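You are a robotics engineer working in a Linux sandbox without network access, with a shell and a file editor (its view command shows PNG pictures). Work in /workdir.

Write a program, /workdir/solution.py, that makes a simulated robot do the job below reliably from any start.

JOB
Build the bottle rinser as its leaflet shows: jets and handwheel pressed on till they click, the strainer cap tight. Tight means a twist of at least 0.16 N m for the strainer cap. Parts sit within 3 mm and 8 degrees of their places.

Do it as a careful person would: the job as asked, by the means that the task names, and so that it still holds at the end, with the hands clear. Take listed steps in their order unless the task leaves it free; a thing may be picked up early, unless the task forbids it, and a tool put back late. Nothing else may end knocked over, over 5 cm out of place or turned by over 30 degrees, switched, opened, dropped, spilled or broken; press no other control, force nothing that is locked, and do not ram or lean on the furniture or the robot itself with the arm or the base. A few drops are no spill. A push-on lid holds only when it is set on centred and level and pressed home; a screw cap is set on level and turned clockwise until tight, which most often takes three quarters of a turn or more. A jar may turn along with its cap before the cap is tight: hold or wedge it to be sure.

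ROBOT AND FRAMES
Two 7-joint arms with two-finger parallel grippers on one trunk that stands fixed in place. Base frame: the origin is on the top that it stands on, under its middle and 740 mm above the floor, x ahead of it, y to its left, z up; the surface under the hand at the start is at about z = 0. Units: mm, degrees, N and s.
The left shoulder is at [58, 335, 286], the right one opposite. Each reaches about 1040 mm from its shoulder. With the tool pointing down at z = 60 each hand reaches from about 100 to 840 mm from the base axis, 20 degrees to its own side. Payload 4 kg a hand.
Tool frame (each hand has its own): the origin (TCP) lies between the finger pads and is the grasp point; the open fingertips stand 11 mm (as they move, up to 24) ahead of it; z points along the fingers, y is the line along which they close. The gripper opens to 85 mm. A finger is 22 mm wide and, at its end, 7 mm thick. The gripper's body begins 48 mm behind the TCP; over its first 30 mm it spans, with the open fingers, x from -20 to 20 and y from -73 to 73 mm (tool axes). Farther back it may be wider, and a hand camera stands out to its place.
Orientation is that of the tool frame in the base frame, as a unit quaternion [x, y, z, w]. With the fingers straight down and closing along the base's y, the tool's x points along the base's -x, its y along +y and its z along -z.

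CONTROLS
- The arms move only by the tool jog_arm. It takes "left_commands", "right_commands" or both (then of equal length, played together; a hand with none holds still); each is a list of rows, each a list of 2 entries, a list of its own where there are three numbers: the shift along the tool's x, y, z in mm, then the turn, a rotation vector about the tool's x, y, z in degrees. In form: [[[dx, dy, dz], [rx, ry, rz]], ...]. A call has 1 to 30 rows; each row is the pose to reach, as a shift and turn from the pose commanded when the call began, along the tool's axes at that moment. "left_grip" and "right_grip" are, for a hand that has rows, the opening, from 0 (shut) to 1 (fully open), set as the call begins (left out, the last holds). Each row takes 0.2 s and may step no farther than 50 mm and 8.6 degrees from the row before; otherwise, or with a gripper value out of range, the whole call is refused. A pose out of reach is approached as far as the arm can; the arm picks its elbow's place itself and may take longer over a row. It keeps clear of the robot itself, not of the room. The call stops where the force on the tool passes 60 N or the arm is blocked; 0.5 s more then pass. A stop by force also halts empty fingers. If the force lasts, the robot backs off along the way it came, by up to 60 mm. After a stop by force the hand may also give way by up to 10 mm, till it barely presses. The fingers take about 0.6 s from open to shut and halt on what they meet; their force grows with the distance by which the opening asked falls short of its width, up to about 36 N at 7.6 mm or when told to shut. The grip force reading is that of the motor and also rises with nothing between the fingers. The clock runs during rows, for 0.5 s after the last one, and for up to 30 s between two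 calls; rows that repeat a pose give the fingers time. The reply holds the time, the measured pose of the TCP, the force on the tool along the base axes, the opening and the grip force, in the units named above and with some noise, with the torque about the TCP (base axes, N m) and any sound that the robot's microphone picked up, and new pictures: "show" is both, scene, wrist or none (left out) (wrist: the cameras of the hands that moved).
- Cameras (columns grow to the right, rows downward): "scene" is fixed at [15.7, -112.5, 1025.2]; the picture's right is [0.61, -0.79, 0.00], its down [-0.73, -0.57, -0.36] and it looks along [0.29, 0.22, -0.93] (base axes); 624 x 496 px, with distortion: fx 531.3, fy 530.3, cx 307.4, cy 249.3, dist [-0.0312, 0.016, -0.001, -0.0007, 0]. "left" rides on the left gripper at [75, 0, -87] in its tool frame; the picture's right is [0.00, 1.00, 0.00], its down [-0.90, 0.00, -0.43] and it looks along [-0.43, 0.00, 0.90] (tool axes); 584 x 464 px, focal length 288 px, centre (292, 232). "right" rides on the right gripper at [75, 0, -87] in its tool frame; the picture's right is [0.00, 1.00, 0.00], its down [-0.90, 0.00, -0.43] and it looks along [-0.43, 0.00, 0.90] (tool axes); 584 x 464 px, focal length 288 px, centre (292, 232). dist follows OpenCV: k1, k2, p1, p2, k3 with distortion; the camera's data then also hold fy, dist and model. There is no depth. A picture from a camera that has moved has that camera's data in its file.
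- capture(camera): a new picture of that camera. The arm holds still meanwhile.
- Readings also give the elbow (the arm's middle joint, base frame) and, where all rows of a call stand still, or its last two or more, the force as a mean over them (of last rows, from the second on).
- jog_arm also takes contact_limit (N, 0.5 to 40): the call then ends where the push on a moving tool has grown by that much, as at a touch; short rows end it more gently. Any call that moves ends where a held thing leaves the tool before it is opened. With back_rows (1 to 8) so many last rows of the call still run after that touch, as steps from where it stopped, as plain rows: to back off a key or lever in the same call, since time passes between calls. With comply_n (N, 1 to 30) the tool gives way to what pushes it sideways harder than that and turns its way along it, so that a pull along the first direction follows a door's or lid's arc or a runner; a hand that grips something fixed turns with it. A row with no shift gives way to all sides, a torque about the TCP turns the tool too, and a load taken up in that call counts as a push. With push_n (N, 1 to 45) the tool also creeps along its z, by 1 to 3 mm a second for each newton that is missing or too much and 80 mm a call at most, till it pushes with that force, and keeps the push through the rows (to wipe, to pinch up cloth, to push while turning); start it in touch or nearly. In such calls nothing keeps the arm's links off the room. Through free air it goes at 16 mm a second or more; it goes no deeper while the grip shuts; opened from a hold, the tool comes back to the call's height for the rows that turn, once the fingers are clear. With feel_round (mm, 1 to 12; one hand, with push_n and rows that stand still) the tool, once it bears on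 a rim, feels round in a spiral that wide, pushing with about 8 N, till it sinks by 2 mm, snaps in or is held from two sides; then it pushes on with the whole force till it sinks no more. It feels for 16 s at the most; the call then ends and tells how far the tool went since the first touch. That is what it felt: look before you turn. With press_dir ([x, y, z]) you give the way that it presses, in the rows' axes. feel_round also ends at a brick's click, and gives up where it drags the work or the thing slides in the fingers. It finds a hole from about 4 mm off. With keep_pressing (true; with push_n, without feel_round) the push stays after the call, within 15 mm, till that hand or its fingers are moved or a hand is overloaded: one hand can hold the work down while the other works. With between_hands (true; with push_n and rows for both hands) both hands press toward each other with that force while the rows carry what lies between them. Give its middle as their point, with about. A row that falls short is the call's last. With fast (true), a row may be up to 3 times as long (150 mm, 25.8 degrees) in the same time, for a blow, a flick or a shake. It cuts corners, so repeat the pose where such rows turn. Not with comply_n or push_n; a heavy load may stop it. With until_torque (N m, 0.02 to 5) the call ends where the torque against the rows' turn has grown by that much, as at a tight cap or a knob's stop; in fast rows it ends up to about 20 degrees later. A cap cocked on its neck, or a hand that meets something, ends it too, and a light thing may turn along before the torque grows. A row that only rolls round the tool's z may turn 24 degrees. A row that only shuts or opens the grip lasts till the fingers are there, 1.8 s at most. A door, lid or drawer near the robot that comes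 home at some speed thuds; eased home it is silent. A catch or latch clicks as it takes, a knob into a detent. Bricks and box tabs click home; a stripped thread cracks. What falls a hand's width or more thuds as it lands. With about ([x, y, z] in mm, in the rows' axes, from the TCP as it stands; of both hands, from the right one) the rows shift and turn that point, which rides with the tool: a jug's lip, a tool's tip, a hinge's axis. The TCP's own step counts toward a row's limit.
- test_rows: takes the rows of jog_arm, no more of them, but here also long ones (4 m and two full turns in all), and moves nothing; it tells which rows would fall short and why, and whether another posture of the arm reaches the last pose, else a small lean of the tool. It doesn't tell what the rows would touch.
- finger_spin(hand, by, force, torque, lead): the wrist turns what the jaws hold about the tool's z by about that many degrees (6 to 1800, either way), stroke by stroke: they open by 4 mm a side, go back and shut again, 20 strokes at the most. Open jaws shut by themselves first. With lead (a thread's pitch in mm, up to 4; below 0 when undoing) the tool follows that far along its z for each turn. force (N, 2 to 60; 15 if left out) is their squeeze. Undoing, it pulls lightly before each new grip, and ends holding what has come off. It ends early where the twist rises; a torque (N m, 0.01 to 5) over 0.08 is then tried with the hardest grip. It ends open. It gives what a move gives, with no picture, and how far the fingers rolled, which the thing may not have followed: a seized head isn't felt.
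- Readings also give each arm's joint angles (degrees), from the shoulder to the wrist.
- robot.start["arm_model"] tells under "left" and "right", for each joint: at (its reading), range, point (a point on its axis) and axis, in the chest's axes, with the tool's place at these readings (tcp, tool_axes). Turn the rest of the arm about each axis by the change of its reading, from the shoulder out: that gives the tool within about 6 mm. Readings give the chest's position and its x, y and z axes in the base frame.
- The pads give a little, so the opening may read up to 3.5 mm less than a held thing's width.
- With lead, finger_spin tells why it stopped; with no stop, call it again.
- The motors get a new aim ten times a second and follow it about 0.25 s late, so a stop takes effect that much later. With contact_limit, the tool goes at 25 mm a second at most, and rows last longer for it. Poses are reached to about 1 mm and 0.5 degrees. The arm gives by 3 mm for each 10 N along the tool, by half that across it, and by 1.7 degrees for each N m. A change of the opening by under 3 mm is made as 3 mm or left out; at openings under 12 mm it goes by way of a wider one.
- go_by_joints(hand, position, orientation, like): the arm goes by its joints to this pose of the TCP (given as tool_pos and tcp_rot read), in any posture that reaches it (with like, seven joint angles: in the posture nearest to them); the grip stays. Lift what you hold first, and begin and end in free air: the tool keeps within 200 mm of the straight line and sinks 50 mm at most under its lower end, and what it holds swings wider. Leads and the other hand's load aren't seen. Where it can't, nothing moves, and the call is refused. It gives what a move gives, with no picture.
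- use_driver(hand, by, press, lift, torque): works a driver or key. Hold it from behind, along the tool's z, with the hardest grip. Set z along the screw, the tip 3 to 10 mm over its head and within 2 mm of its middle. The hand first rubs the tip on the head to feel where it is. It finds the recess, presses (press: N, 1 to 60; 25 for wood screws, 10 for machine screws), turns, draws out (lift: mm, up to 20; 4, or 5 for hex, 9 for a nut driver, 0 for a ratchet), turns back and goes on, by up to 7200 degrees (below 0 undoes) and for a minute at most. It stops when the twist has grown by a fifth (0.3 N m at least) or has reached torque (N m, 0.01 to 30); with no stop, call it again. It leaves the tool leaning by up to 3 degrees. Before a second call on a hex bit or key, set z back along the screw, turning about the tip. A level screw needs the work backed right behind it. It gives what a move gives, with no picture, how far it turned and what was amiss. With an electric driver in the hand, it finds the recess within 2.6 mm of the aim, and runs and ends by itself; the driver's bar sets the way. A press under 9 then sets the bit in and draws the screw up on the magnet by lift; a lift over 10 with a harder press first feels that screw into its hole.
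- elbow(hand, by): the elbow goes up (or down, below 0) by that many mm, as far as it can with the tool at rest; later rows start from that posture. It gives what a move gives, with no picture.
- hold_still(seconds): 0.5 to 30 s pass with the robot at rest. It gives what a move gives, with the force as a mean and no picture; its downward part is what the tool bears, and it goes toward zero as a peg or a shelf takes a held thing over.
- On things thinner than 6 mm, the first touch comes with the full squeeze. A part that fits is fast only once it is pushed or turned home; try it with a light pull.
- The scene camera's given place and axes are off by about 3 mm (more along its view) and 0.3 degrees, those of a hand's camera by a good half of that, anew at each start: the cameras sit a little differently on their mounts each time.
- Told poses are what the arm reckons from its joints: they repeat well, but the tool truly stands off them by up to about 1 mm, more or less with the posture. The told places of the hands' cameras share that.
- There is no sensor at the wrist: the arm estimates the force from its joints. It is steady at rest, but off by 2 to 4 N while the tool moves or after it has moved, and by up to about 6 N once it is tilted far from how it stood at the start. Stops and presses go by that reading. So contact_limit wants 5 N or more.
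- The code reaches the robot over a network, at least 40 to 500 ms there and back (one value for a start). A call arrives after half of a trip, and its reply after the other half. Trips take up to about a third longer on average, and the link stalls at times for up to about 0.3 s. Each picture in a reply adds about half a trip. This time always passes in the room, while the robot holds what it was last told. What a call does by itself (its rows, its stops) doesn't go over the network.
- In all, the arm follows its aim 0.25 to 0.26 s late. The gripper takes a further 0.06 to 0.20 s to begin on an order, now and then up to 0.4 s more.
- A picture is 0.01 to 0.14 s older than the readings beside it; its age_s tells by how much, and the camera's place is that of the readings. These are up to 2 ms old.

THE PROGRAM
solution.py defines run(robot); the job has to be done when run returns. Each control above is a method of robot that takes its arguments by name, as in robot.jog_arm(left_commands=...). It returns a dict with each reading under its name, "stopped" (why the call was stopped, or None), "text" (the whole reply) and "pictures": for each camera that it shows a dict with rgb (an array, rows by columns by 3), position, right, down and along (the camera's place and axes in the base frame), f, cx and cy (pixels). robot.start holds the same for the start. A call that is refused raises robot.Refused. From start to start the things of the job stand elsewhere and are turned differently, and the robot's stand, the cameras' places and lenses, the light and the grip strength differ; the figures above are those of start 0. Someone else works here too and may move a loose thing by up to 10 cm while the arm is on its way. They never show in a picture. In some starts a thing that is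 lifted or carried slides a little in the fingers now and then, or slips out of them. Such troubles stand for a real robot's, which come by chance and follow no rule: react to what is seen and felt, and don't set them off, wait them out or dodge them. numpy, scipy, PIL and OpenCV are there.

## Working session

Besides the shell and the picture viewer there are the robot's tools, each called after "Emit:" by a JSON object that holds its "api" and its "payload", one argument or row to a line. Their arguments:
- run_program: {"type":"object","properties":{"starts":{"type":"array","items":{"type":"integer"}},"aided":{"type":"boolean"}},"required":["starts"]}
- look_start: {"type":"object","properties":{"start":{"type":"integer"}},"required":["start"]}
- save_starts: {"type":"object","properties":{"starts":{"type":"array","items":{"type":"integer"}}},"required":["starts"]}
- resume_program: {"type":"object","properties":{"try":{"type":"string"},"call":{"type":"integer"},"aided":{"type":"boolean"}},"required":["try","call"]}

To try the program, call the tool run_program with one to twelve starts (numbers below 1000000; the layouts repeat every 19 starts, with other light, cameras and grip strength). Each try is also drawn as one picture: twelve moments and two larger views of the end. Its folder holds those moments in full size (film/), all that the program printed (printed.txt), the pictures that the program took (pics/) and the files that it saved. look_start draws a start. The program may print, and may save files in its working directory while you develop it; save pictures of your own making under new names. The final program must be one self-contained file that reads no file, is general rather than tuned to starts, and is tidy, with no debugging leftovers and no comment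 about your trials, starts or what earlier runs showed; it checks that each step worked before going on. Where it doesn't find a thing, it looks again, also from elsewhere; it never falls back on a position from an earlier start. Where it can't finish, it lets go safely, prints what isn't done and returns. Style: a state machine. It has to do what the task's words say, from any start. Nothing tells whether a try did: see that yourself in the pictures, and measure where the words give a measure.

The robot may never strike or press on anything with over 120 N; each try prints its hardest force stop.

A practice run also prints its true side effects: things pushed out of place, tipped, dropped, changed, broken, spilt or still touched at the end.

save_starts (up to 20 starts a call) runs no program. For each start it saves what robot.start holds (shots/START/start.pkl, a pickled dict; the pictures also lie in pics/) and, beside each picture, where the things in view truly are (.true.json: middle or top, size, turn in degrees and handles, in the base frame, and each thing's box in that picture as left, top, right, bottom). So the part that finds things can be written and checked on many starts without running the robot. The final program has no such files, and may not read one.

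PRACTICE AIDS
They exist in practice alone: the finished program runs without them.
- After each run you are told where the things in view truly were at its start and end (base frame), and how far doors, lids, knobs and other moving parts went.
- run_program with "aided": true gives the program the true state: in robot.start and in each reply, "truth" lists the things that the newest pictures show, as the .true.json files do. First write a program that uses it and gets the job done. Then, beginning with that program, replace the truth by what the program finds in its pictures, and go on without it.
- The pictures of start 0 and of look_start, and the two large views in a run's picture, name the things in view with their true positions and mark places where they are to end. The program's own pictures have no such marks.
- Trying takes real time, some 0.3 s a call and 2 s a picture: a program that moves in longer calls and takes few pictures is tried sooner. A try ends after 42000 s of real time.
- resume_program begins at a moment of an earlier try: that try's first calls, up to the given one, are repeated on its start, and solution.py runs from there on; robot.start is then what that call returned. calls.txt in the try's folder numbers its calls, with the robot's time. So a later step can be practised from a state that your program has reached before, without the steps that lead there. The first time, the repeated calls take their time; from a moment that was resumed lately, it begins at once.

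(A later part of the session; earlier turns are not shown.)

```bash
cd /workdir && ls && cat devwrap.py && wc src/*.py
```

```text
__pycache__
dev.py
devwrap.py
jl
lg
lib0.py
mk
pics
runs
shots
solution.py
src
start0
tmp
tools.py


# ================================================================ DEV WRAPPER (not part of the final program)
import pickle, time, traceback, sys
_KN={'cup seal':'seal','neck cone':'cone','mesh strainer':'strainer','spray jet':'jet','strainer cap':'cap','valve handwheel':'handwheel'}
np.set_printoptions(precision=1,suppress=True,linewidth=200)
ONLY=('handwheel',)
DROP=0.0
PRE=('strainer','cap')
_LOG=[]; _S=dict(n=0,truth=[],t=0,file=None)
def _log(*a):
    line=' '.join(str(x) for x in a); _LOG.append(line)
    if _S['file']: _S['file'].write('%4d %6.1f %s\n'%(_S['n'],_S['t'],line)); _S['file'].flush()
def _err(th):
    tt=[t for t in _S['truth'] if _KN.get(t['name'])==th.kind]
    if not tt: return ''
    t=min(tt,key=lambda t:np.linalg.norm(th.centre-t['centre']))
    return 'err %s tilt %d/%d'%(th.centre-t['centre'],round(angle(th.axis,UP)),t['tilt'])
class _Rec:
    def __init__(s,robot):
        s.robot=robot; s.start=robot.start; s.Refused=robot.Refused; s.calls=[]
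    def __getattr__(s,name):
        def call(**k):
            _S['n']+=1
            try: r=getattr(s.robot,name)(**k)
            except s.Refused as e:
                s.calls.append((name,k,'REFUSED '+str(e))); _log('   REFUSED',name,str(e)[:200]); raise
            s.calls.append((name,k,{a:(b if a!='pictures' else {c:{x:y for x,y in p.items() if x!='rgb'} for c,p in b.items()}) for a,b in r.items()}))
            if r.get('truth') and name=='capture': _S['truth']=r['truth']
            _S['t']=r.get('t',_S['t'])
            if name!='capture':
                h=k.get('hand') or ('left' if 'left_commands' in k else 'right')
                ex=[l[:110] for l in r['text'].split('\n') if not l.startswith(('left_','right_','chest','t:','left joints','right joints','hardest','stops so'))]
                o={a:(round(b,2) if isinstance(b,float) else b) for a,b in k.items() if a not in('hand','like','position','orientation','press_dir','about') and not a.endswith('commands')}
                _log('     ',name[:3],h[0],o or '',r[h+'_tool_pos'],'F',r[h+'_ft_force'],'w',r[h+'_gripper_width'],ex or '')
            return r
        return call
def _wrap(owner,name,after):
    get=(lambda:owner[name]) if isinstance(owner,dict) else (lambda:getattr(owner,name))
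    f=get()
    def g(*a,**k):
        t0=time.process_time(); r=f(*a,**k); after(r,time.process_time()-t0,*a); return r
    if isinstance(owner,dict): owner[name]=g
    else: setattr(owner,name,g)
def _state(name):
    f=getattr(Job,name)
    def g(s):
        _log(name.upper(),s.arm.name,s.step and s.step.kind,s.step and s.step.place)
        _S.setdefault('count',{}); _S['count'][name]=_S['count'].get(name,0)+1
        if _S.get('hook'): _S['hook'](s,name)
        try: return f(s)
        except Trouble as e:
            _log('!! TROUBLE',e); raise
    setattr(Job,name,g)
for _st in State:
    if _st is not State.DONE: _state(_st.name.lower())
_wrap(Job,'plan_grasp',lambda g,dt,s:_log('   part',s.part.centre,'%.2f'%s.part.score,_err(s.part),'setbacks',s.part.setbacks,'| grasp',g and ('%.1f'%g.cost,g.purpose.__name__[4:8],g.opening,'lean %d'%angle(g.rot[:,2],-UP),str(g.part.seen_from(g.pos,g.rot).pos)),'%.1fs'%dt))
_wrap(globals(),'held_pose',lambda h,dt,old,v,*a:_log('   held',h.pos,'pitch %.1f'%np.degrees(np.arctan2(h.axis[0],-h.axis[2])),'d',h.pos-old.pos,'%.1f'%angle(h.axis,old.axis),'score %.2f'%h.score,_err(h.moved(v.tool_pos,v.tool_rot)),'%.1fs'%dt))
_wrap(globals(),'seated_pose',lambda p,dt,home,*a:_log('   seated',p.pos-home.pos,'tilt %.1f'%angle(p.axis,UP),'score %.2f'%p.score,_err(p),'%.1fs'%dt))
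_wrap(Job,'locate_base',lambda ok,dt,s,*a:_log('   base',ok,s.base.pos,'yaw %.2f'%np.degrees(np.arctan2(s.base.rot[1,0],s.base.rot[0,0])),'score %.2f'%s.base.score))
_wrap(Job,'calibrate',lambda v,dt,s:_log('   calibrated',len(v),s.arm.mount[:3],np.degrees(s.arm.mount[3:]).round(2).tolist(),s.base.pos))
_wrap(Bench,'update',lambda r,dt,b,*a:_log('   update',{k:b.lacking(k) for k in COUNTS if b.lacking(k)},'%.1fs'%dt,*([(p.kind[:4],p.centre.round().astype(int).tolist(),round(p.score,2)) for p in b.loose] if len(a)<2 else [])))
_swing=Arm.swing; _hold=Arm.hold
def _fuzz_hold(s,part):
    _hold(s,part); g=_S['rng']; s.drop_in=g.integers(1,3) if g.random()<DROP else 0
def _fuzz_swing(s,pos,rot,q):
    if s.held and getattr(s,'drop_in',0):
        s.drop_in-=1
        if not s.drop_in:
            u=_S['rng'].uniform(0.25,1.0); qq=s.q+u*(q-s.q); P,_,A=s.chain.forward(qq)
            _swing(s,P[0,7],A[0],qq); _log('!! FUZZ DROP',s.held.kind,s.load().centre)
            s.grip(s.width+8); s.grip(SPECS[s.held.kind].shut); s.slipped=s.pos
            raise Trouble('fuzz drop of '+s.held.kind)
    _swing(s,pos,rot,q)
if DROP: Arm.swing=_fuzz_swing; Arm.hold=_fuzz_hold
def run(robot):
    _S['rng']=np.random.default_rng(int(abs(robot.start['left_tool_pos'][0]*1000+robot.start['right_tool_pos'][1]*77700)))
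    rec=_Rec(robot); _S['file']=open('log.txt','w'); t0=time.time()
    try:
        job=Job(rec)
        if ONLY: job.steps=[x for x in job.steps if x.kind in ONLY+PRE]
        for x in job.steps:
            if x.kind in PRE: x.done=True; job.bench.fitted[x]=Thing(x.kind,np.array([330.,0,40]),np.eye(3))
        job.run()
    except Exception:
        _log(traceback.format_exc()); print(traceback.format_exc()[-900:])
    finally:
        pickle.dump(({k:v for k,v in robot.start.items() if k!='pictures'},rec.calls),open('calls.pkl','wb'))
        print('calls',_S['n'],'t',_S['t'],'real %d cpu %d'%(time.time()-t0,time.process_time()),_S.get('count'))
   154    872   6686 src/a_geom.py
   228   1438  11102 src/b_shapes.py
   175   1186   9586 src/c_vision.py
   515   3400  27259 src/d_world.py
   305   2304  17088 src/e_plan.py
   774   4150  37235 src/f_task.py
  2151  13350 108956 total
```

```bash
cd /workdir && cat src/f_task.py
```

```text
# ---------------------------------------------------------------- moving

class Arm:
    """One arm with its gripper, its camera and the part that it holds (in the tool's frame)."""

    STILL = [[0.0, 0.0, 0.0], [0.0, 0.0, 0.0]]
    # How far the joints give (radians for each N mm), and the tool along its own axes (mm for each N).
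    JOINT_GIVE = np.repeat((0.845e-6, 1.96e-6), (4, 3))
    TOOL_GIVE = np.array([0.11, 0.11, 0.3])

    def __init__(self, robot, name):
        self.robot, self.name, self.side = robot, name, SIDE[name]
        self.chain = Chain(robot.start["arm_model"][name], np.array(robot.start["chest position"], float))
        self.rest = np.array([330.0, 430.0 * self.side, 300.0])
        self.mount, self.calibrated = np.zeros(6), False
        self.camera_poses, self.bias = [], np.zeros(3)
        self.held = None
        # Postures to which no way was found.
        self.shunned = []
        # Whether a click has been heard, and where the hand was when it felt something leave it.
        self.clicked, self.slipped = False, None
        self.read(robot.start)

    def read(self, reply):
        self.pos = reply[f"{self.name}_tool_pos"] + self.bias
        self.rot = Rotation.from_quat(reply[f"{self.name}_tcp_rot"]).as_matrix()
        self.q = np.array(reply[f"{self.name}_joint angles"], float)
        self.force = np.array(reply[f"{self.name}_ft_force"], float)
        self.width, self.squeeze = reply[f"{self.name}_gripper_width"], reply[f"{self.name}_grip_force"]
        self.clicked |= re.search(r"heard:.*(snap|click)", reply.get("text", "")) is not None
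        if self.emptied(reply):
            self.slipped = self.pos
        return reply

    @staticmethod
    def emptied(reply):
        return "left the tool" in (reply.get("stopped") or "")

    def gripping(self):
        return self.squeeze > 0.6 and self.width > 5

    def column(self):
        return np.linspace((*self.chain.shoulder[:2], 40, 55), (*self.chain.shoulder[:2], 340, 55), 7)

    def body(self):
        """Points (tool frame) on the hand and on what it holds."""
        width = int(self.width)
        load = [self.held.at(self.held.shape.skin[::9])] if self.held else []
        return np.concatenate([*gripper(width, width), *load])

    def load(self):
        """The held part, in the base frame."""
        return self.held.moved(self.pos, self.rot)

    def give(self):
        """How far the tool yields to a force, as a matrix in mm for each N."""
        places, axes, _ = self.chain.forward(self.q)
        levers = np.cross(axes[0], places[0, 7] - places[0, :7])
        return levers.T * self.JOINT_GIVE @ levers + self.rot * self.TOOL_GIVE @ self.rot.T

    def look(self, other):
        """Takes a picture. The tool's pose is then reckoned from the camera's, so that the two agree exactly."""
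        picture = self.robot.capture(camera=self.name)["pictures"][self.name]
        axes = np.stack([picture[key] for key in ("right", "down", "along")], 1)
        told = self.pos - self.bias
        self.camera_poses.append(self.rot.T @ np.column_stack([axes, picture["position"] - told]))
        camera = np.mean(self.camera_poses, 0)
        rot = Rotation.from_matrix(axes @ camera[:, :3].T).as_matrix()
        self.pos = picture["position"] - rot @ camera[:, 3]
        self.bias = self.pos - told
        limbs = other.chain.balls(other.q)[0][:Chain.LINKS if other.held else None]
        body = np.concatenate([BOOM, self.column(), other.column(), limbs])
        return View(picture, self.mount, self.pos, rot, self.width, body)

    def jog(self, rows, **options):
        return self.read(self.robot.jog_arm(**{f"{self.name}_commands": rows}, **options))

    def glide(self, pos, rot=None, stride=12.0, **options):
        """Goes straight to a pose, by at most stride a row; tells whether nothing was in the way."""
        rot = self.rot if rot is None else rot
        for _ in range(3):
            shift, twist = (pos - self.pos) @ self.rot, np.degrees(Rotation.from_matrix(self.rot.T @ rot).as_rotvec())
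            count = min(30, int(max(np.linalg.norm(shift) / stride, np.linalg.norm(twist) / 4)) + 1)
            shares = np.arange(1, count + 1) / count
            reply = self.jog([[(share * shift).tolist(), (share * twist).tolist()] for share in shares], **options)
            if not self.emptied(reply):
                break
        return not reply["stopped"]

    def shift(self, step):
        """Moves the arm's aim by a step, wherever the tool itself is held up."""
        self.jog([[(share * step @ self.rot).tolist(), self.STILL[1]] for share in (0.25, 0.5, 0.75, 1.0)])

    def carrying(self, goal):
        """The tool's pose that has the held part at a goal, with the least turn."""
        rot = align(self.load().axis, goal.axis) @ self.rot
        return goal.pos - rot @ self.held.pos, rot

    def tug(self, shift, limit):
        """Lifts what is held, and tells whether it came; if it resists, the hand goes back."""
        start = self.pos
        came = self.glide(start + shift, stride=3.0, contact_limit=limit)
        if not came:
            self.glide(start, stride=3.0)
        return came

    def swing(self, pos, rot, q):
        self.bias = np.zeros(3)
        reply = self.read(self.robot.go_by_joints(hand=self.name, position=pos.tolist(), like=q.tolist(),
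                                                  orientation=Rotation.from_matrix(rot).as_quat().tolist()))
        if reply["stopped"]:
            raise Trouble(reply["stopped"])

    def grip(self, opening):
        if self.emptied(self.jog([self.STILL], **{f"{self.name}_grip": float(np.clip(opening / 85.0, 0, 1))})):
            self.jog([self.STILL] * 4)

    def hold(self, part):
        """Notes a part (base frame) as held; the pads have centred it between them."""
        held = part.seen_from(self.pos, self.rot)
        self.held = Thing.about(part.kind, held.centre * (1, 0, 1), unit(held.axis * (1, 0, 1)))
        self.slipped = None

    def release(self):
        """Opens the fingers, and returns the part as it was left."""
        part, self.held = self.load(), None
        self.grip(max(self.width, SPECS[part.kind].width) + RELEASE)
        return part

    def push(self, force, way=-UP, rock=0.0, **options):
        """Presses, rocking by some degrees, and then takes the arm's aim back out of the work."""
        turns = rock * heading(np.arange(0.0, 720.0, 51.0)) @ self.rot if rock else np.zeros((5, 3))
        self.jog([[self.STILL[0], twist] for twist in turns.tolist()] + [self.STILL] * 3,
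                 push_n=force, press_dir=(way @ self.rot).tolist(), **options)
        self.shift(self.give() @ (self.force - self.force.clip(-2.5, 2.5)))

    def press(self, forces, depth, pin=None):
        """Presses down with one force after the other, till something clicks or the hand has sunk by depth.

        From the second force on the hand rocks, which frees a part that has cocked. A part that has its pin (at that
        place) in a bore is pressed so that the yielding arm puts no side load on it. Bare fingertips go more nearly
        straight down, so as to stay on a part that gives way at once.
        """
        start, way, rock = self.pos, -unit(self.give() @ UP), 2.0
        if pin is None:
            way, rock, pin = unit(way - UP), 4.0, start + finger_reach(self.width) * self.rot[:, 2]
        about = ((pin - start) @ self.rot).tolist()
        for count, force in enumerate(forces):
            if self.clicked or count and self.pos[2] < start[2] - depth:
                break
            self.push(force, way, rock * (count > 0), about=about)

    def screw(self):
        """Turns a cap clockwise; tells whether it came tight."""
        reply = self.read(self.robot.finger_spin(hand=self.name, by=900, force=15, torque=0.26, lead=2.5))
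        return "rose to the torque asked for" in reply["text"]


# ---------------------------------------------------------------- the job

LEAFLET = ([("strainer", HOUSING_PLACE), ("cap", HOUSING_PLACE), ("handwheel", STEM_PLACE)]
           + [(kind, place) for kind in ("seal", "cone", "jet") for place in BOSS_PLACES])
CLICKING = ("handwheel", "jet")
REVERSIBLE = ("seal", "strainer")
STATIONS = ((390, 470), (230, 370), (390, 260), (200, 170), (390, 60), (220, 0))
# How a part on its seat is worked home: the height on it to which the fingertips go, their opening on the way there
# and at work, and the forces with which they press in turn.
Finish = namedtuple("Finish", "height opened width forces")
FINISHES = {"strainer": Finish(34.0, 0.0, 0.0, (8, 10)),
            "cap": Finish(11.0, 47.0, 34.6, ()),
            "handwheel": Finish(22.0, 0.0, 0.0, (30, 38, 45)),
            "seal": Finish(9.0, 23.0, 23.0, (30, 30, 37, 44)),
            "cone": Finish(28.0, 41.0, 41.0, (8,)),
            "jet": Finish(48.0, 40.0, 13.6, (30, 38, 45))}
# How often a part is worked on its seat before it is taken off again, and how far it may slide in the fingers then.
PRESSES, SLIDE = 4, 14.0

State = enum.Enum("State", "SURVEY CHOOSE SEARCH INSPECT PICK NUDGE CARRY OFFER TAKE INSERT ENGAGE LEAVE SET_DOWN "
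                           "EXAMINE SECURE RECOVER FINISH DONE")


class Step:
    """One part to be fitted at one place of the base."""

    def __init__(self, kind, place):
        self.kind, self.place, self.spec = kind, place[:2], SPECS[kind]
        self.tries = self.presses = 0
        self.fastened = self.done = False

    def seat(self, base, level):
        return Thing(self.kind, base.at((*self.place, level)), np.eye(3))

    def miss(self, base, part):
        """How far a part's foot is off this seat's axis, and its level over the plate."""
        local = (part.pos - base.pos) @ base.rot
        return np.linalg.norm(local[:2] - self.place), local[2]

    def bears(self, base, part):
        """Whether a part sits on this seat well enough to be worked home."""
        offset, level = self.miss(base, part)
        return part.kind == self.kind and offset < 4 and level < self.spec.mouth + 6 and angle(part.axis, UP) < 20


class Job:
    """The state machine. Each state's method does its work and returns the next state."""

    def __init__(self, robot):
        self.robot = robot
        self.arms = {name: Arm(robot, name) for name in HANDS}
        self.arm = self.arms["left"]
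        self.bench = Bench([arm.chain.shoulder for arm in self.arms.values()])
        self.steps = [Step(kind, place) for kind, place in LEAFLET]
        self.step = self.part = self.lost = self.base = None
        self.surveys = self.troubles = self.snags = 0
        self.outdated = True

    def run(self):
        state = State.SURVEY
        while state is not State.DONE:
            try:
                state = getattr(self, state.name.lower())()
            except (Trouble, self.robot.Refused) as trouble:
                print(f"{state.name.lower()}: {trouble}")
                self.troubles += 1
                state = State.DONE if state is State.FINISH else State.RECOVER if self.troubles < 60 else State.FINISH
        missing = [step.kind for step in self.waiting()]
        print("not fitted: " + ", ".join(missing) if missing else "the rinser is built")

    # ------------------------------------------------------------ shared moves

    @property
    def other(self):
        return self.arms["left" if self.arm.name == "right" else "right"]

    def waiting(self):
        return [step for step in self.steps if not step.done]

    def planner(self, without=None, firm=None):
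        return Planner(self.arm, self.other, self.bench.terrain(without), self.bench.unseen, firm)

    def look(self):
        return self.arm.look(self.other)

    def travel(self, pos, rot, q):
        arm, planner, banned = self.arm, self.planner(), []
        while q is not None and len(banned) < 7:
            route = planner.route(arm.body(), q, banned)
            if route is None:
                break
            places, _, axes = arm.chain.forward(route)
            places[-1, 7], axes[-1] = pos, rot
            for leg in range(1, len(route)):
                try:
                    arm.swing(places[leg, 7], axes[leg], route[leg])
                except self.robot.Refused:
                    banned.append(route[leg - 1:leg + 1])
                    break
            else:
                return
            # Rows get the hand out of corners from which the joints find no way.
            path = arm.pos + np.linspace(15.0, 90.0, 6)[:, None] * unit(arm.rest + 150.0 * UP - arm.pos)
            if len(banned) % 2 == 0 and planner.clears(arm.body(), path, arm.rot[None], 6, 10).all():
                arm.glide(path[-1])
        arm.shunned += [] if q is None else [q]
        raise Trouble("no free way to the pose")

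    def hover(self, pos, rot, q, least, way=UP):
        """Travels to where the hand stands clear over a pose."""
        planner = self.planner()
        above = pos + way * planner.lift(self.arm.body(), pos, rot, least, way)
        self.travel(above, rot, planner.shifted(q, above, rot))

    def rise(self, least=20.0):
        """Draws the hand up, clear of everything."""
        arm = self.arm
        way = UP if arm.held else way_in(arm.rot)
        arm.glide(arm.pos + way * self.planner().lift(arm.body(), arm.pos, arm.rot, least, way), stride=8.0)

    def park(self):
        arm = self.arm
        if np.linalg.norm(arm.pos - arm.rest) > 10:
            rot = tool_axes(90.0 * arm.side)
            self.travel(arm.rest, rot, self.planner().posture(arm.rest, rot)[0])

    def use(self, name):
        """Takes one arm into use, with the other out of its way."""
        self.arm = self.arms[name]
        self.arm = self.other
        self.park()
        self.arm = self.other

    def part_hands(self):
        """After a handover, made or not, draws the empty hand away and leaves the other one in use."""
        if self.other.held:
            self.arm = self.other
        empty = self.other
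        if np.linalg.norm(empty.pos - self.arm.pos) < 170:
            empty.grip(HANDOVER)
            empty.glide(empty.pos - 150.0 * empty.rot[:, 2], stride=8.0)
            self.arm.grip(0.0)
        if self.arm.held:
            self.use(self.arm.name)

    def glances(self, aims, depth, hint=None):
        """Pictures of points (each with its offset from the picture's middle), as far as they can be had."""
        views = []
        for point, side in aims:
            pose = self.planner().vantage(point, depth, side, self.arm.rot if hint is None else hint)
            if pose:
                self.travel(pose.pos, pose.rot, pose.q)
                views.append(self.look())
        return views

    def close_look(self, point):
        """Two near pictures of a point, from either side."""
        side = np.copysign(40.0, (point - self.arm.pos) @ self.arm.rot[:, 1])
        for depth in (95.0, 150.0):
            views = self.glances([(point, side), (point, -side)], depth)
< truncated lines 321-457 >
...INISH
        if self.outdated:
            return State.SURVEY
        if self.lost is not None:
            return State.SEARCH
        kind = waiting[0].kind
        waiting = [step for step in waiting if step.kind == kind]
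        for step in waiting:
            for part in list(bench.loose):
                if step not in bench.fitted and step.presses < PRESSES and step.bears(self.base, part):
                    bench.loose.remove(part)
                    bench.fitted[step] = part
            if step in bench.fitted:
                self.step = step
                return State.EXAMINE
        strays = [part for part in bench.loose if bench.on_base(part)]
        parts = [part for part in strays if part.setbacks < 7] or [part for part in bench.loose if part.kind == kind]
        if not parts:
            return State.SURVEY
        waiting[0].tries += 1
        self.part = min(parts, key=lambda part: (part.setbacks, part.score < SURE[part.kind], -part.centre[2]))
        swap = self.part.setbacks % 3 == 2 and abs(self.part.centre[1]) < 260
        self.use("left" if (self.part.centre[1] > 0) != swap else "right")

        def merit(step):
            free = all(step.miss(self.base, part)[0] > 30 for part in strays if part is not self.part)
            return free, np.linalg.norm(step.seat(self.base, 0).pos - self.arm.chain.shoulder)

        self.step = max(waiting, key=merit)
        return State.INSPECT

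    def search(self):
        """Looks round the place where a part went missing."""
        point, self.lost = self.lost * (1, 1, 0), None
        self.bench.update(self.glances([(point + 70.0 * way, 0.0) for way in heading(np.arange(45.0, 360.0, 90.0))], 190.0))
        return State.CHOOSE

    def inspect(self):
        """Measures the chosen part and its neighbours from near."""
        part = self.part
        part.setbacks += 1
        views = self.close_look(part.centre)
        self.bench.refit_edges(views)
        self.bench.update(views, part.centre)
        part.setbacks -= 1
        if part in self.bench.loose:
            return State.PICK
        if self.bench.lacking(part.kind):
            self.lost = part.centre
        return State.CHOOSE

    def pick(self):
        arm, part, spec = self.arm, self.part, SPECS[self.part.kind]
        grasp = self.plan_grasp()
        part.setbacks += 1
        if not grasp or part.setbacks % 5 == 0:
            return State.NUDGE if part.setbacks > 1 else State.CHOOSE
        arm.grip(grasp.opening)
        self.hover(grasp.pos, grasp.rot, grasp.q, 30.0, way_in(grasp.rot))
        view, others = self.look(), neighbours(part, self.bench.parts(part))
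        again = fit(part, [view], (2, 2, 0.2, 1, 1, 1), others=others)
        score, share = agreement(again, view, others, hues=HUES)
        shift = again.centre - part.centre
        if share > 0.3 and (score < 0.8 * FOUND[part.kind] or np.linalg.norm(shift) > 3.5):
            raise Trouble(f"the {part.kind} isn't where it was")
        goal = grasp.pos + 0.7 * shift * (share > 0.3)
        if not arm.glide(goal + 8.0 * way_in(grasp.rot), grasp.rot, stride=5.0, contact_limit=10):
            raise Trouble("the fingers met something")
        if not arm.glide(goal, grasp.rot, stride=2.0, contact_limit=8) and np.linalg.norm(arm.pos - goal) > 2.5:
            raise Trouble("the fingers met something")
        shut = spec.shut - 5.0 * self.wedged(part)
        arm.grip(shut)
        if arm.width < shut - 3:
            # The fingertips have caught on the ground.
            arm.grip(grasp.opening)
            arm.shift(1.5 * UP)
            arm.grip(shut)
        arm.hold(grasp.part.shifted(goal - grasp.pos))
        if not (arm.gripping() or part.kind == "seal") or arm.width > spec.width + 3.5:
            arm.release()
            raise Trouble(f"the fingers didn't close on the {part.kind} alone")
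        if not arm.tug(12.0 * (part.axis if part.axis[2] > 0.97 else UP), 9 if self.bench.on_base(part) else 20):
            arm.release()
            for step in self.waiting():
                step.presses = 0
            raise Trouble(f"the {part.kind} didn't come along")
        self.bench.loose.remove(part)
        self.snags = 0
        self.rise()
        planned = arm.held.axis
        self.check_hold(unsettled=abs(part.axis[2]) < 0.99)
        known = arm.held.score > FOUND[part.kind] and (part.kind == "jet" or angle(planned, arm.held.axis) < 10)
        return State.CARRY if grasp.purpose is not for_moving and (known or part.setbacks > 3) else State.SET_DOWN

    def nudge(self):
        """Rolls or drags a part that can't be gripped toward more room, with the shut fingertips on its top."""
        arm, part = self.arm, self.part
        skin, terrain = part.at(part.shape.skin[::5]), self.bench.terrain(part)
        ways = heading(np.arange(0.0, 360.0, 22.5) + 7.0 * part.setbacks)

        def hindrance(way):
            ahead = [terrain.height(skin + reach * way, radius) - skin[:, 2] for reach, radius in ((9, 0), (18, 0), (18, 14))]
            return np.maximum(ahead, 0).mean(1) @ (6, 3, 1)

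        way = min(ways, key=hindrance)
        top = skin[skin[:, 2] > skin[:, 2].max() - 0.7].mean(0)
        pose = self.planner(part).upright(top - 6.0 * way, 0.0, 0.0, np.cross(UP, way))
        if not pose:
            raise Trouble(f"no way to get at the {part.kind}")
        arm.grip(0.0)
        self.hover(pose.pos, pose.rot, pose.q, 20.0)
        arm.glide(pose.pos + 7.0 * UP, pose.rot, stride=5.0, contact_limit=8)
        arm.glide(pose.pos - 5.0 * UP, stride=2.0, contact_limit=6)
        arm.glide(arm.pos + 28.0 * way - 1.0 * UP, stride=3.0, contact_limit=9)
        part.pos = part.pos + 14.0 * way
        self.rise()
        return State.CHOOSE

    def carry(self):
        """Takes the held part over its seat."""
        step, held = self.step, self.arm.held
        if held.kind == "jet" and angle(held.axis, -UP) > 45:
            return State.OFFER
        place = self.planner().placing(held, [(step.seat(self.base, step.spec.entered), 0.0)])
        if not place:
            return State.SET_DOWN
        self.hover(place.pos, place.rot, place.q, step.spec.mouth - step.spec.entered + 36.0)
        return State.INSERT

    def offer(self):
        """Holds a jet out to the other hand, tip first, beside the base."""
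        arm = self.arm
        middle = self.base.pos * (1, 1, 0) + (0.0, arm.side * (210.0 - 40.0 * self.snags), 0.0)
        axis = unit((0.25, -arm.side, 1.15))
        goals = [(Thing.about("jet", middle + height * UP, axis), height / 50) for height in (125, 175)]
        place = taking(arm.held) and self.planner().placing(arm.held, goals)
        if not place:
            return State.SET_DOWN
        self.travel(place.pos, place.rot, place.q)
        self.check_hold()
        return State.TAKE

    def take(self):
        """Takes the offered jet by its top with the other hand."""
        giver, taker, jet, hold = self.arm, self.other, self.arm.load(), taking(self.arm.held)
        if not hold:
            return State.SET_DOWN
        pos, rot = giver.pos + giver.rot @ hold.pos, giver.rot @ hold.rot
        self.arm, away = taker, pos + 150.0 * jet.axis
        taker.grip(HANDOVER)
        self.travel(away, rot, self.planner().posture(away, rot)[0])
        taker.glide(pos + 55.0 * jet.axis, rot)
        view = self.look()
        seen = judge(fit(jet, [view], (3, 3, 3, 2, 2, 2), (6, 5, 4, 3, 2, 1.5)), [view], (), 1, HUES)
        if seen.score > 0.25:
            pos, jet = pos + seen.centre - jet.centre, seen
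        taker.glide(pos, rot, stride=4.0, contact_limit=9)
        if np.linalg.norm(taker.pos - pos) > 6:
            raise Trouble("the hands didn't get together")
        taker.grip(0.0)
        if not taker.gripping() or taker.width > SPECS["jet"].width + 3.5:
            raise Trouble("the fingers didn't close on the jet alone")
        taker.hold(jet)
        giver.held = None
        self.part_hands()
        self.check_hold()
        return State.CARRY

    def insert(self):
        """Lines the held part up with its seat and lowers it."""
        arm, step, spec = self.arm, self.step, self.step.spec
        view = self.check_hold()
        self.snags += 1
        if not self.locate_base([view], [arm.load()]) or self.snags > 4 or self.waiting()[0].kind != step.kind:
            return State.SET_DOWN
        pos, rot = arm.carrying(step.seat(self.base, spec.entered))
        crowded = self.planner().crowding(gripper(spec.width, spec.width), pos[None] + 2.0 * UP, rot[None])[0] == np.inf
        if crowded or angle(arm.load().axis, UP) > 10:
            return State.CARRY
        clear = 35.0 if step.kind == "cap" else spec.mouth
        self.lower(clear + 12.0, stride=5.0, contact_limit=10)
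        self.check_hold()
        self.lower(clear + 4.0, stride=3.0, contact_limit=10)
        arm.clicked = False
        ring = step.kind in ("seal", "cone")
        self.lower(spec.entered - 1.0, stride=1.6, contact_limit=10 if ring else 7)
        return State.LEAVE if ring else State.ENGAGE

    def engage(self):
        """Feels for the seat if the part has met its rim, and presses in a part that clicks."""
        arm, kind = self.arm, self.step.kind
        pos, rot, entered = arm.pos, arm.rot, self.entered()
        if not entered:
            arm.push(15 if kind in CLICKING else 9, feel_round=4)
            entered = self.entered() or pos[2] - arm.pos[2] > 4
            if entered and kind in CLICKING and not arm.clicked:
                arm.glide(np.append(pos[:2], arm.pos[2]), rot, stride=2.0, contact_limit=7)
        if entered and kind in CLICKING:
            arm.press(FINISHES[kind].forces, SLIDE, arm.load().pos)
        return State.LEAVE if entered or arm.clicked or not arm.tug(30.0 * UP, 8) else State.INSERT

    def leave(self):
        """Lets go of the part on its seat."""
        step = self.step
        step.fastened, step.presses = self.arm.clicked and step.kind in CLICKING, 0
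        self.bench.fitted[step] = step.seat(self.base, max(step.miss(self.base, self.arm.release())[1], step.spec.home))
        self.rise()
        return State.EXAMINE

    def set_down(self):
        """Puts the held part on a free spot, to be taken anew."""
        arm = self.arm
        goals = self.restaging(arm.held.kind) + self.resting_places(arm.held.kind, [(arm.load().axis, 14.0)])
        place = self.planner().placing(arm.held, goals)
        if not place:
            raise Trouble("no place to put the part down")
        self.hover(place.pos, place.rot, place.q, 20.0)
        self.check_hold()
        arm.glide(place.pos + 8.0 * UP, stride=5.0, contact_limit=8)
        arm.glide(place.pos - 4.0 * UP, stride=2.0, contact_limit=6)
        self.put_back(arm.release())
        self.rise()
        return State.CHOOSE

    def examine(self):
        """Sees how the part sits on its seat."""
        step, spec, bench = self.step, self.step.spec, self.bench
        left = bench.fitted[step]
        views = self.close_look(left.centre)
        if not self.locate_base(views, [left]):
            return State.SURVEY
        del bench.fitted[step]
        part = seated_pose(step.seat(self.base, spec.home), spec.mouth - spec.home, views, [bench.terrain()])
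        if part.score < SEATED[step.kind]:
            self.lost = left.centre
            step.presses += 1
            return State.CHOOSE
        offset, level = step.miss(self.base, part)
        fast = step.fastened or step.kind not in (*CLICKING, "cap") or step.presses >= 2
        home = offset < 4 and level < spec.home + (5.0 if step.fastened else 2.6 if step.presses else 1.8)
        spent = step.presses >= (PRESSES if level < spec.mouth - 3 else 2)
        if not (home or step.fastened) and (spent or not step.bears(self.base, part)):
            self.put_back(part)
            step.presses = PRESSES
            return State.CHOOSE
        bench.fitted[step] = part if step.kind == "jet" and not home else step.seat(self.base, max(level, spec.home))
        if not (home and fast) and step.presses < PRESSES:
            return State.SECURE
        step.done, self.arm.shunned = True, []
        return State.CHOOSE

    def secure(self):
        """Screws the cap tight, or presses another part home."""
        arm, step, finish = self.arm, self.step, FINISHES[self.step.kind]
        part = self.bench.fitted[step]
        level = step.miss(self.base, part)[1]
        grasping = finish.opened > finish.width
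        step.presses += 1
        tips = step.seat(self.base, level if grasping else step.spec.home).at((0, 0, finish.height))
        pose = self.planner(part).upright(tips, finish.width, finish.opened, part.axis)
        if not pose:
            raise Trouble(f"no way to get at the {step.kind}")
        arm.grip(finish.opened)
        self.hover(pose.pos, pose.rot, pose.q, 36.0)
        if not self.locate_base([self.look()], [part]):
            return State.SURVEY
        foot = step.seat(self.base, level).pos
        goal = np.append(foot[:2], pose.pos[2])
        arm.glide(goal + (level - step.spec.home + 6.0) * UP, pose.rot, stride=5.0, contact_limit=10)
        arm.glide(goal, pose.rot, stride=2.0, contact_limit=7)
        if grasping and arm.pos[2] > goal[2] + 3:
            raise Trouble("the fingers met something")
        arm.clicked = False
        if step.kind == "cap":
            step.fastened = any(arm.screw() for _ in range(3))
        elif step.kind in CLICKING:
            arm.grip(0.0)
            arm.press(finish.forces, SLIDE, foot)
            step.fastened |= arm.clicked
            arm.grip(grasping * (finish.width + RELEASE))
        else:
            arm.press(finish.forces, arm.pos[2] - goal[2] - 3.0)
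        self.rise()
        return State.EXAMINE

    def recover(self):
        """Gets the hand clear after a trouble, and takes stock of what it holds."""
        self.part_hands()
        arm = self.arm
        if arm.held and not arm.tug(15.0 * UP, 10):
            if self.step.bears(self.base, arm.load()):
                return State.LEAVE
            self.put_back(arm.release())
        if not arm.held and arm.gripping():
            arm.grip(arm.width + RELEASE)
        self.rise(5.0 if arm.held else 20.0)
        if not arm.held:
            return State.CHOOSE
        self.check_hold()
        self.snags += 1
        onward = self.snags < 3 and arm.held.kind == self.step.kind and not self.outdated
        return State.CARRY if onward else State.SET_DOWN

    def finish(self):
        """Lets go of whatever is held, and takes both arms out of the way."""
        self.part_hands()
        arm = self.arm
        if arm.held:
            arm.glide(arm.pos * (1, 1, 0), stride=4.0, contact_limit=6)
            arm.release()
            self.rise()
        self.park()
        self.use(arm.name)
        return State.DONE


def run(robot):
    Job(robot).run()
```

```bash
cd /workdir && sed -n 318,460p src/f_task.py
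```

```text
        side = np.copysign(40.0, (point - self.arm.pos) @ self.arm.rot[:, 1])
        for depth in (95.0, 150.0):
            views = self.glances([(point, side), (point, -side)], depth)
            if len(views) == 2:
                return views
        raise Trouble("no place to look from")

    def assembly(self):
        """The shape of the base as far as it is built."""
        return base_shape([(SHAPES[step.kind], np.append(step.place, step.spec.home)) for step in self.steps
                           if step.done and step.kind not in ("strainer", "jet")])

    def calibrate(self):
        """Corrects the place of the hand's camera by pictures of the base, and returns them."""
        arm, views = self.arm, []
        for yaw, pitch in ((0, 0), (90, 0), (150, -20), (30, -30), (-70, 0)):
            rot = tool_axes(yaw * arm.side, pitch)
            pos = self.base.pos - rot @ (30.0, 0.0, 120.0)
            pose = self.planner().choose(pos[None], rot[None], np.zeros(1), gripper(85, 85))
            if pose:
                self.travel(pose.pos, pose.rot, pose.q)
                views.append(self.look())
        self.base = fit(self.base, views, (20, 20, 3, 0.05, 0.05, 5), (6, 6, 4, 4, 3, 3, 2, 2, 2, 2), calibrate=True)
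        arm.calibrated = True
        return views

    def locate_base(self, views, others):
        """Measures the base anew; tells whether it still stands where it stood."""
        jets = [part for part in self.bench.fitted.values() if part.kind == "jet"]
        base, others = Thing("base", self.base.pos, self.base.rot, self.assembly()), [*others, *jets]
        base = fit(base, views, (3, 3, 1.5, 0.15, 0.15, 1), (5, 4, 3, 2, 2, 1.5), others=others)
        base.score = np.mean([agreement(base, view, others)[0] for view in views])
        self.outdated = base.score < 0.2 or np.linalg.norm(base.pos - self.bench.base.pos) > 6
        if self.outdated:
            return False
        self.base = base
        # A cone lies loose until a jet holds it; one that doesn't show any more has to be seen to again.
        for step in self.steps:
            if step.done and step.kind == "cone" and all(step.miss(base, jet)[0] > 20 for jet in jets):
                looks = [agreement(step.seat(base, step.spec.home), view, others, hues=HUES) for view in views]
                step.done = max((score for score, share in looks if share > 0.75), default=1.0) > 0.26
        return True

    def check_hold(self, unsettled=False):
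        """Measures how the held part sits in the fingers, and returns the picture."""
        arm, view = self.arm, self.look()
        held = held_pose(arm.held, view, [self.bench.terrain()], unsettled)
        if not arm.gripping() and not (held.kind == "seal" and held.score > 0.33):
            arm.held, self.lost = None, arm.pos if arm.slipped is None else arm.slipped
            raise Trouble(f"the {held.kind} isn't in the fingers")
        arm.held, arm.slipped = held, None
        return view

    def lower(self, level, **options):
        """Moves the held part straight to a level over its seat."""
        self.arm.glide(*self.arm.carrying(self.step.seat(self.base, level)), **options)

    def entered(self):
        """Whether the held part has got past its seat's rim."""
        spec = self.step.spec
        offset, level = self.step.miss(self.base, self.arm.load())
        return offset < 6 and level < (spec.mouth + spec.entered) / 2 + 1

    def put_back(self, part):
        part.score, part.setbacks = SURE[part.kind], self.part.setbacks
        self.bench.loose.append(part)

    def resting_places(self, kind, axes):
        """Goals on free spots for a part with one of the axes, which are given with their costs."""
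        skin = SHAPES[kind].skin - SHAPES[kind].middle
        return [(Thing.about(kind, spot + (lift - (skin @ frame(axis)[2]).min()) * UP, axis), cost + 0.4 * lift)
                for spot in self.bench.free_spots(self.arm.pos, self.arm.side) for axis, cost in axes for lift in (0.5, 8)]

    def restaging(self, kind):
        """Goals from which a part can be taken anew: standing if it can stand, or else as nearly lying as can be."""
        slopes = ((-0.085, 5.0), (0.5, 9.0)) if kind == "jet" else ((0.0, 5.0), (0.6, 4.0))
        lying = [(unit(way + slope * UP), cost) for way in heading(np.arange(0.0, 360.0, 60.0)) for slope, cost in slopes]
        return self.resting_places(kind, lying + [(UP, 0.0)] * (kind != "jet"))

    def wedged(self, part):
        """A seal that sits askew on a boss needs a grip that squashes it, and can't be put on so."""
        return part.kind == "seal" and self.bench.on_base(part) and part.centre[2] > PLATE_Z + 10

    def plan_grasp(self):
        part, step = self.part, self.step
        random = np.random.default_rng(part.setbacks)
        firm = Terrain(self.bench.fixed, self.bench.fitted.values()) if part.setbacks >= 4 else None
        planner = self.planner(part, firm)
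        ends = [part, part.flipped()] if part.kind in REVERSIBLE and part.axis[2] < 0.7 else [part]

        def best(*plans):
            grasps = [planner.grasp(end, *plan, lambda: random.uniform(0, min(part.setbacks, 3)))
                      for end in ends for plan in plans]
            return min(filter(None, grasps), key=lambda grasp: grasp.cost, default=None)

        seat = [(step.seat(self.base, step.spec.entered), 0.0)]
        wanted = part.kind == step.kind and not self.wedged(part)
        direct = wanted and best((for_seating, lambda held: planner.placing(held, seat)), (for_passing, taking))
        if direct and (direct.cost < 9 or part.setbacks):
            return direct
        spots = self.restaging(part.kind)
        restaged = best((for_moving, lambda held: planner.placing(held, spots)))
        return restaged if not direct or restaged and restaged.cost + 4 < direct.cost else direct

    # ------------------------------------------------------------ states

    def survey(self):
        """Looks over the whole bench with both hands' cameras."""
        if self.surveys == 6:
            return State.FINISH
        shift = min(self.surveys, 1) * 55.0 * heading(137.5 * self.surveys)
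        self.surveys += 1
        views = []
        for name in HANDS:
            self.use(name)
            side = self.arm.side
            self.arm.grip(85.0)
            views += self.glances([((x, side * y, 0.0) + shift, 0.0) for x, y in STATIONS], 215.0, tool_axes(90.0 * side))
        furniture = find_furniture(views, self.assembly())
        if not furniture:
            return State.SURVEY
        self.bench.furnish(*furniture)
        self.base = self.bench.base
        for name in reversed(HANDS):
            if not self.arms[name].calibrated:
                self.use(name)
                views += self.calibrate()
        for view in views:
            view.refresh()
        self.bench.furnish(furniture[0], self.base, *furniture[2:])
        self.bench.fitted = {step: step.seat(self.base, step.spec.home) for step in self.bench.fitted}
        self.bench.update(views)
        self.lost, self.outdated = None, False
        return State.CHOOSE

    def choose(self):
        """Picks the next step of the leaflet, a part and the arm to move it. Strays on the base are moved first."""
        bench, waiting = self.bench, self.waiting()
        if not waiting or waiting[0].tries >= 20:
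            return State.FINISH
        if self.outdated:
            return State.SURVEY
        if self.lost is not None:
```

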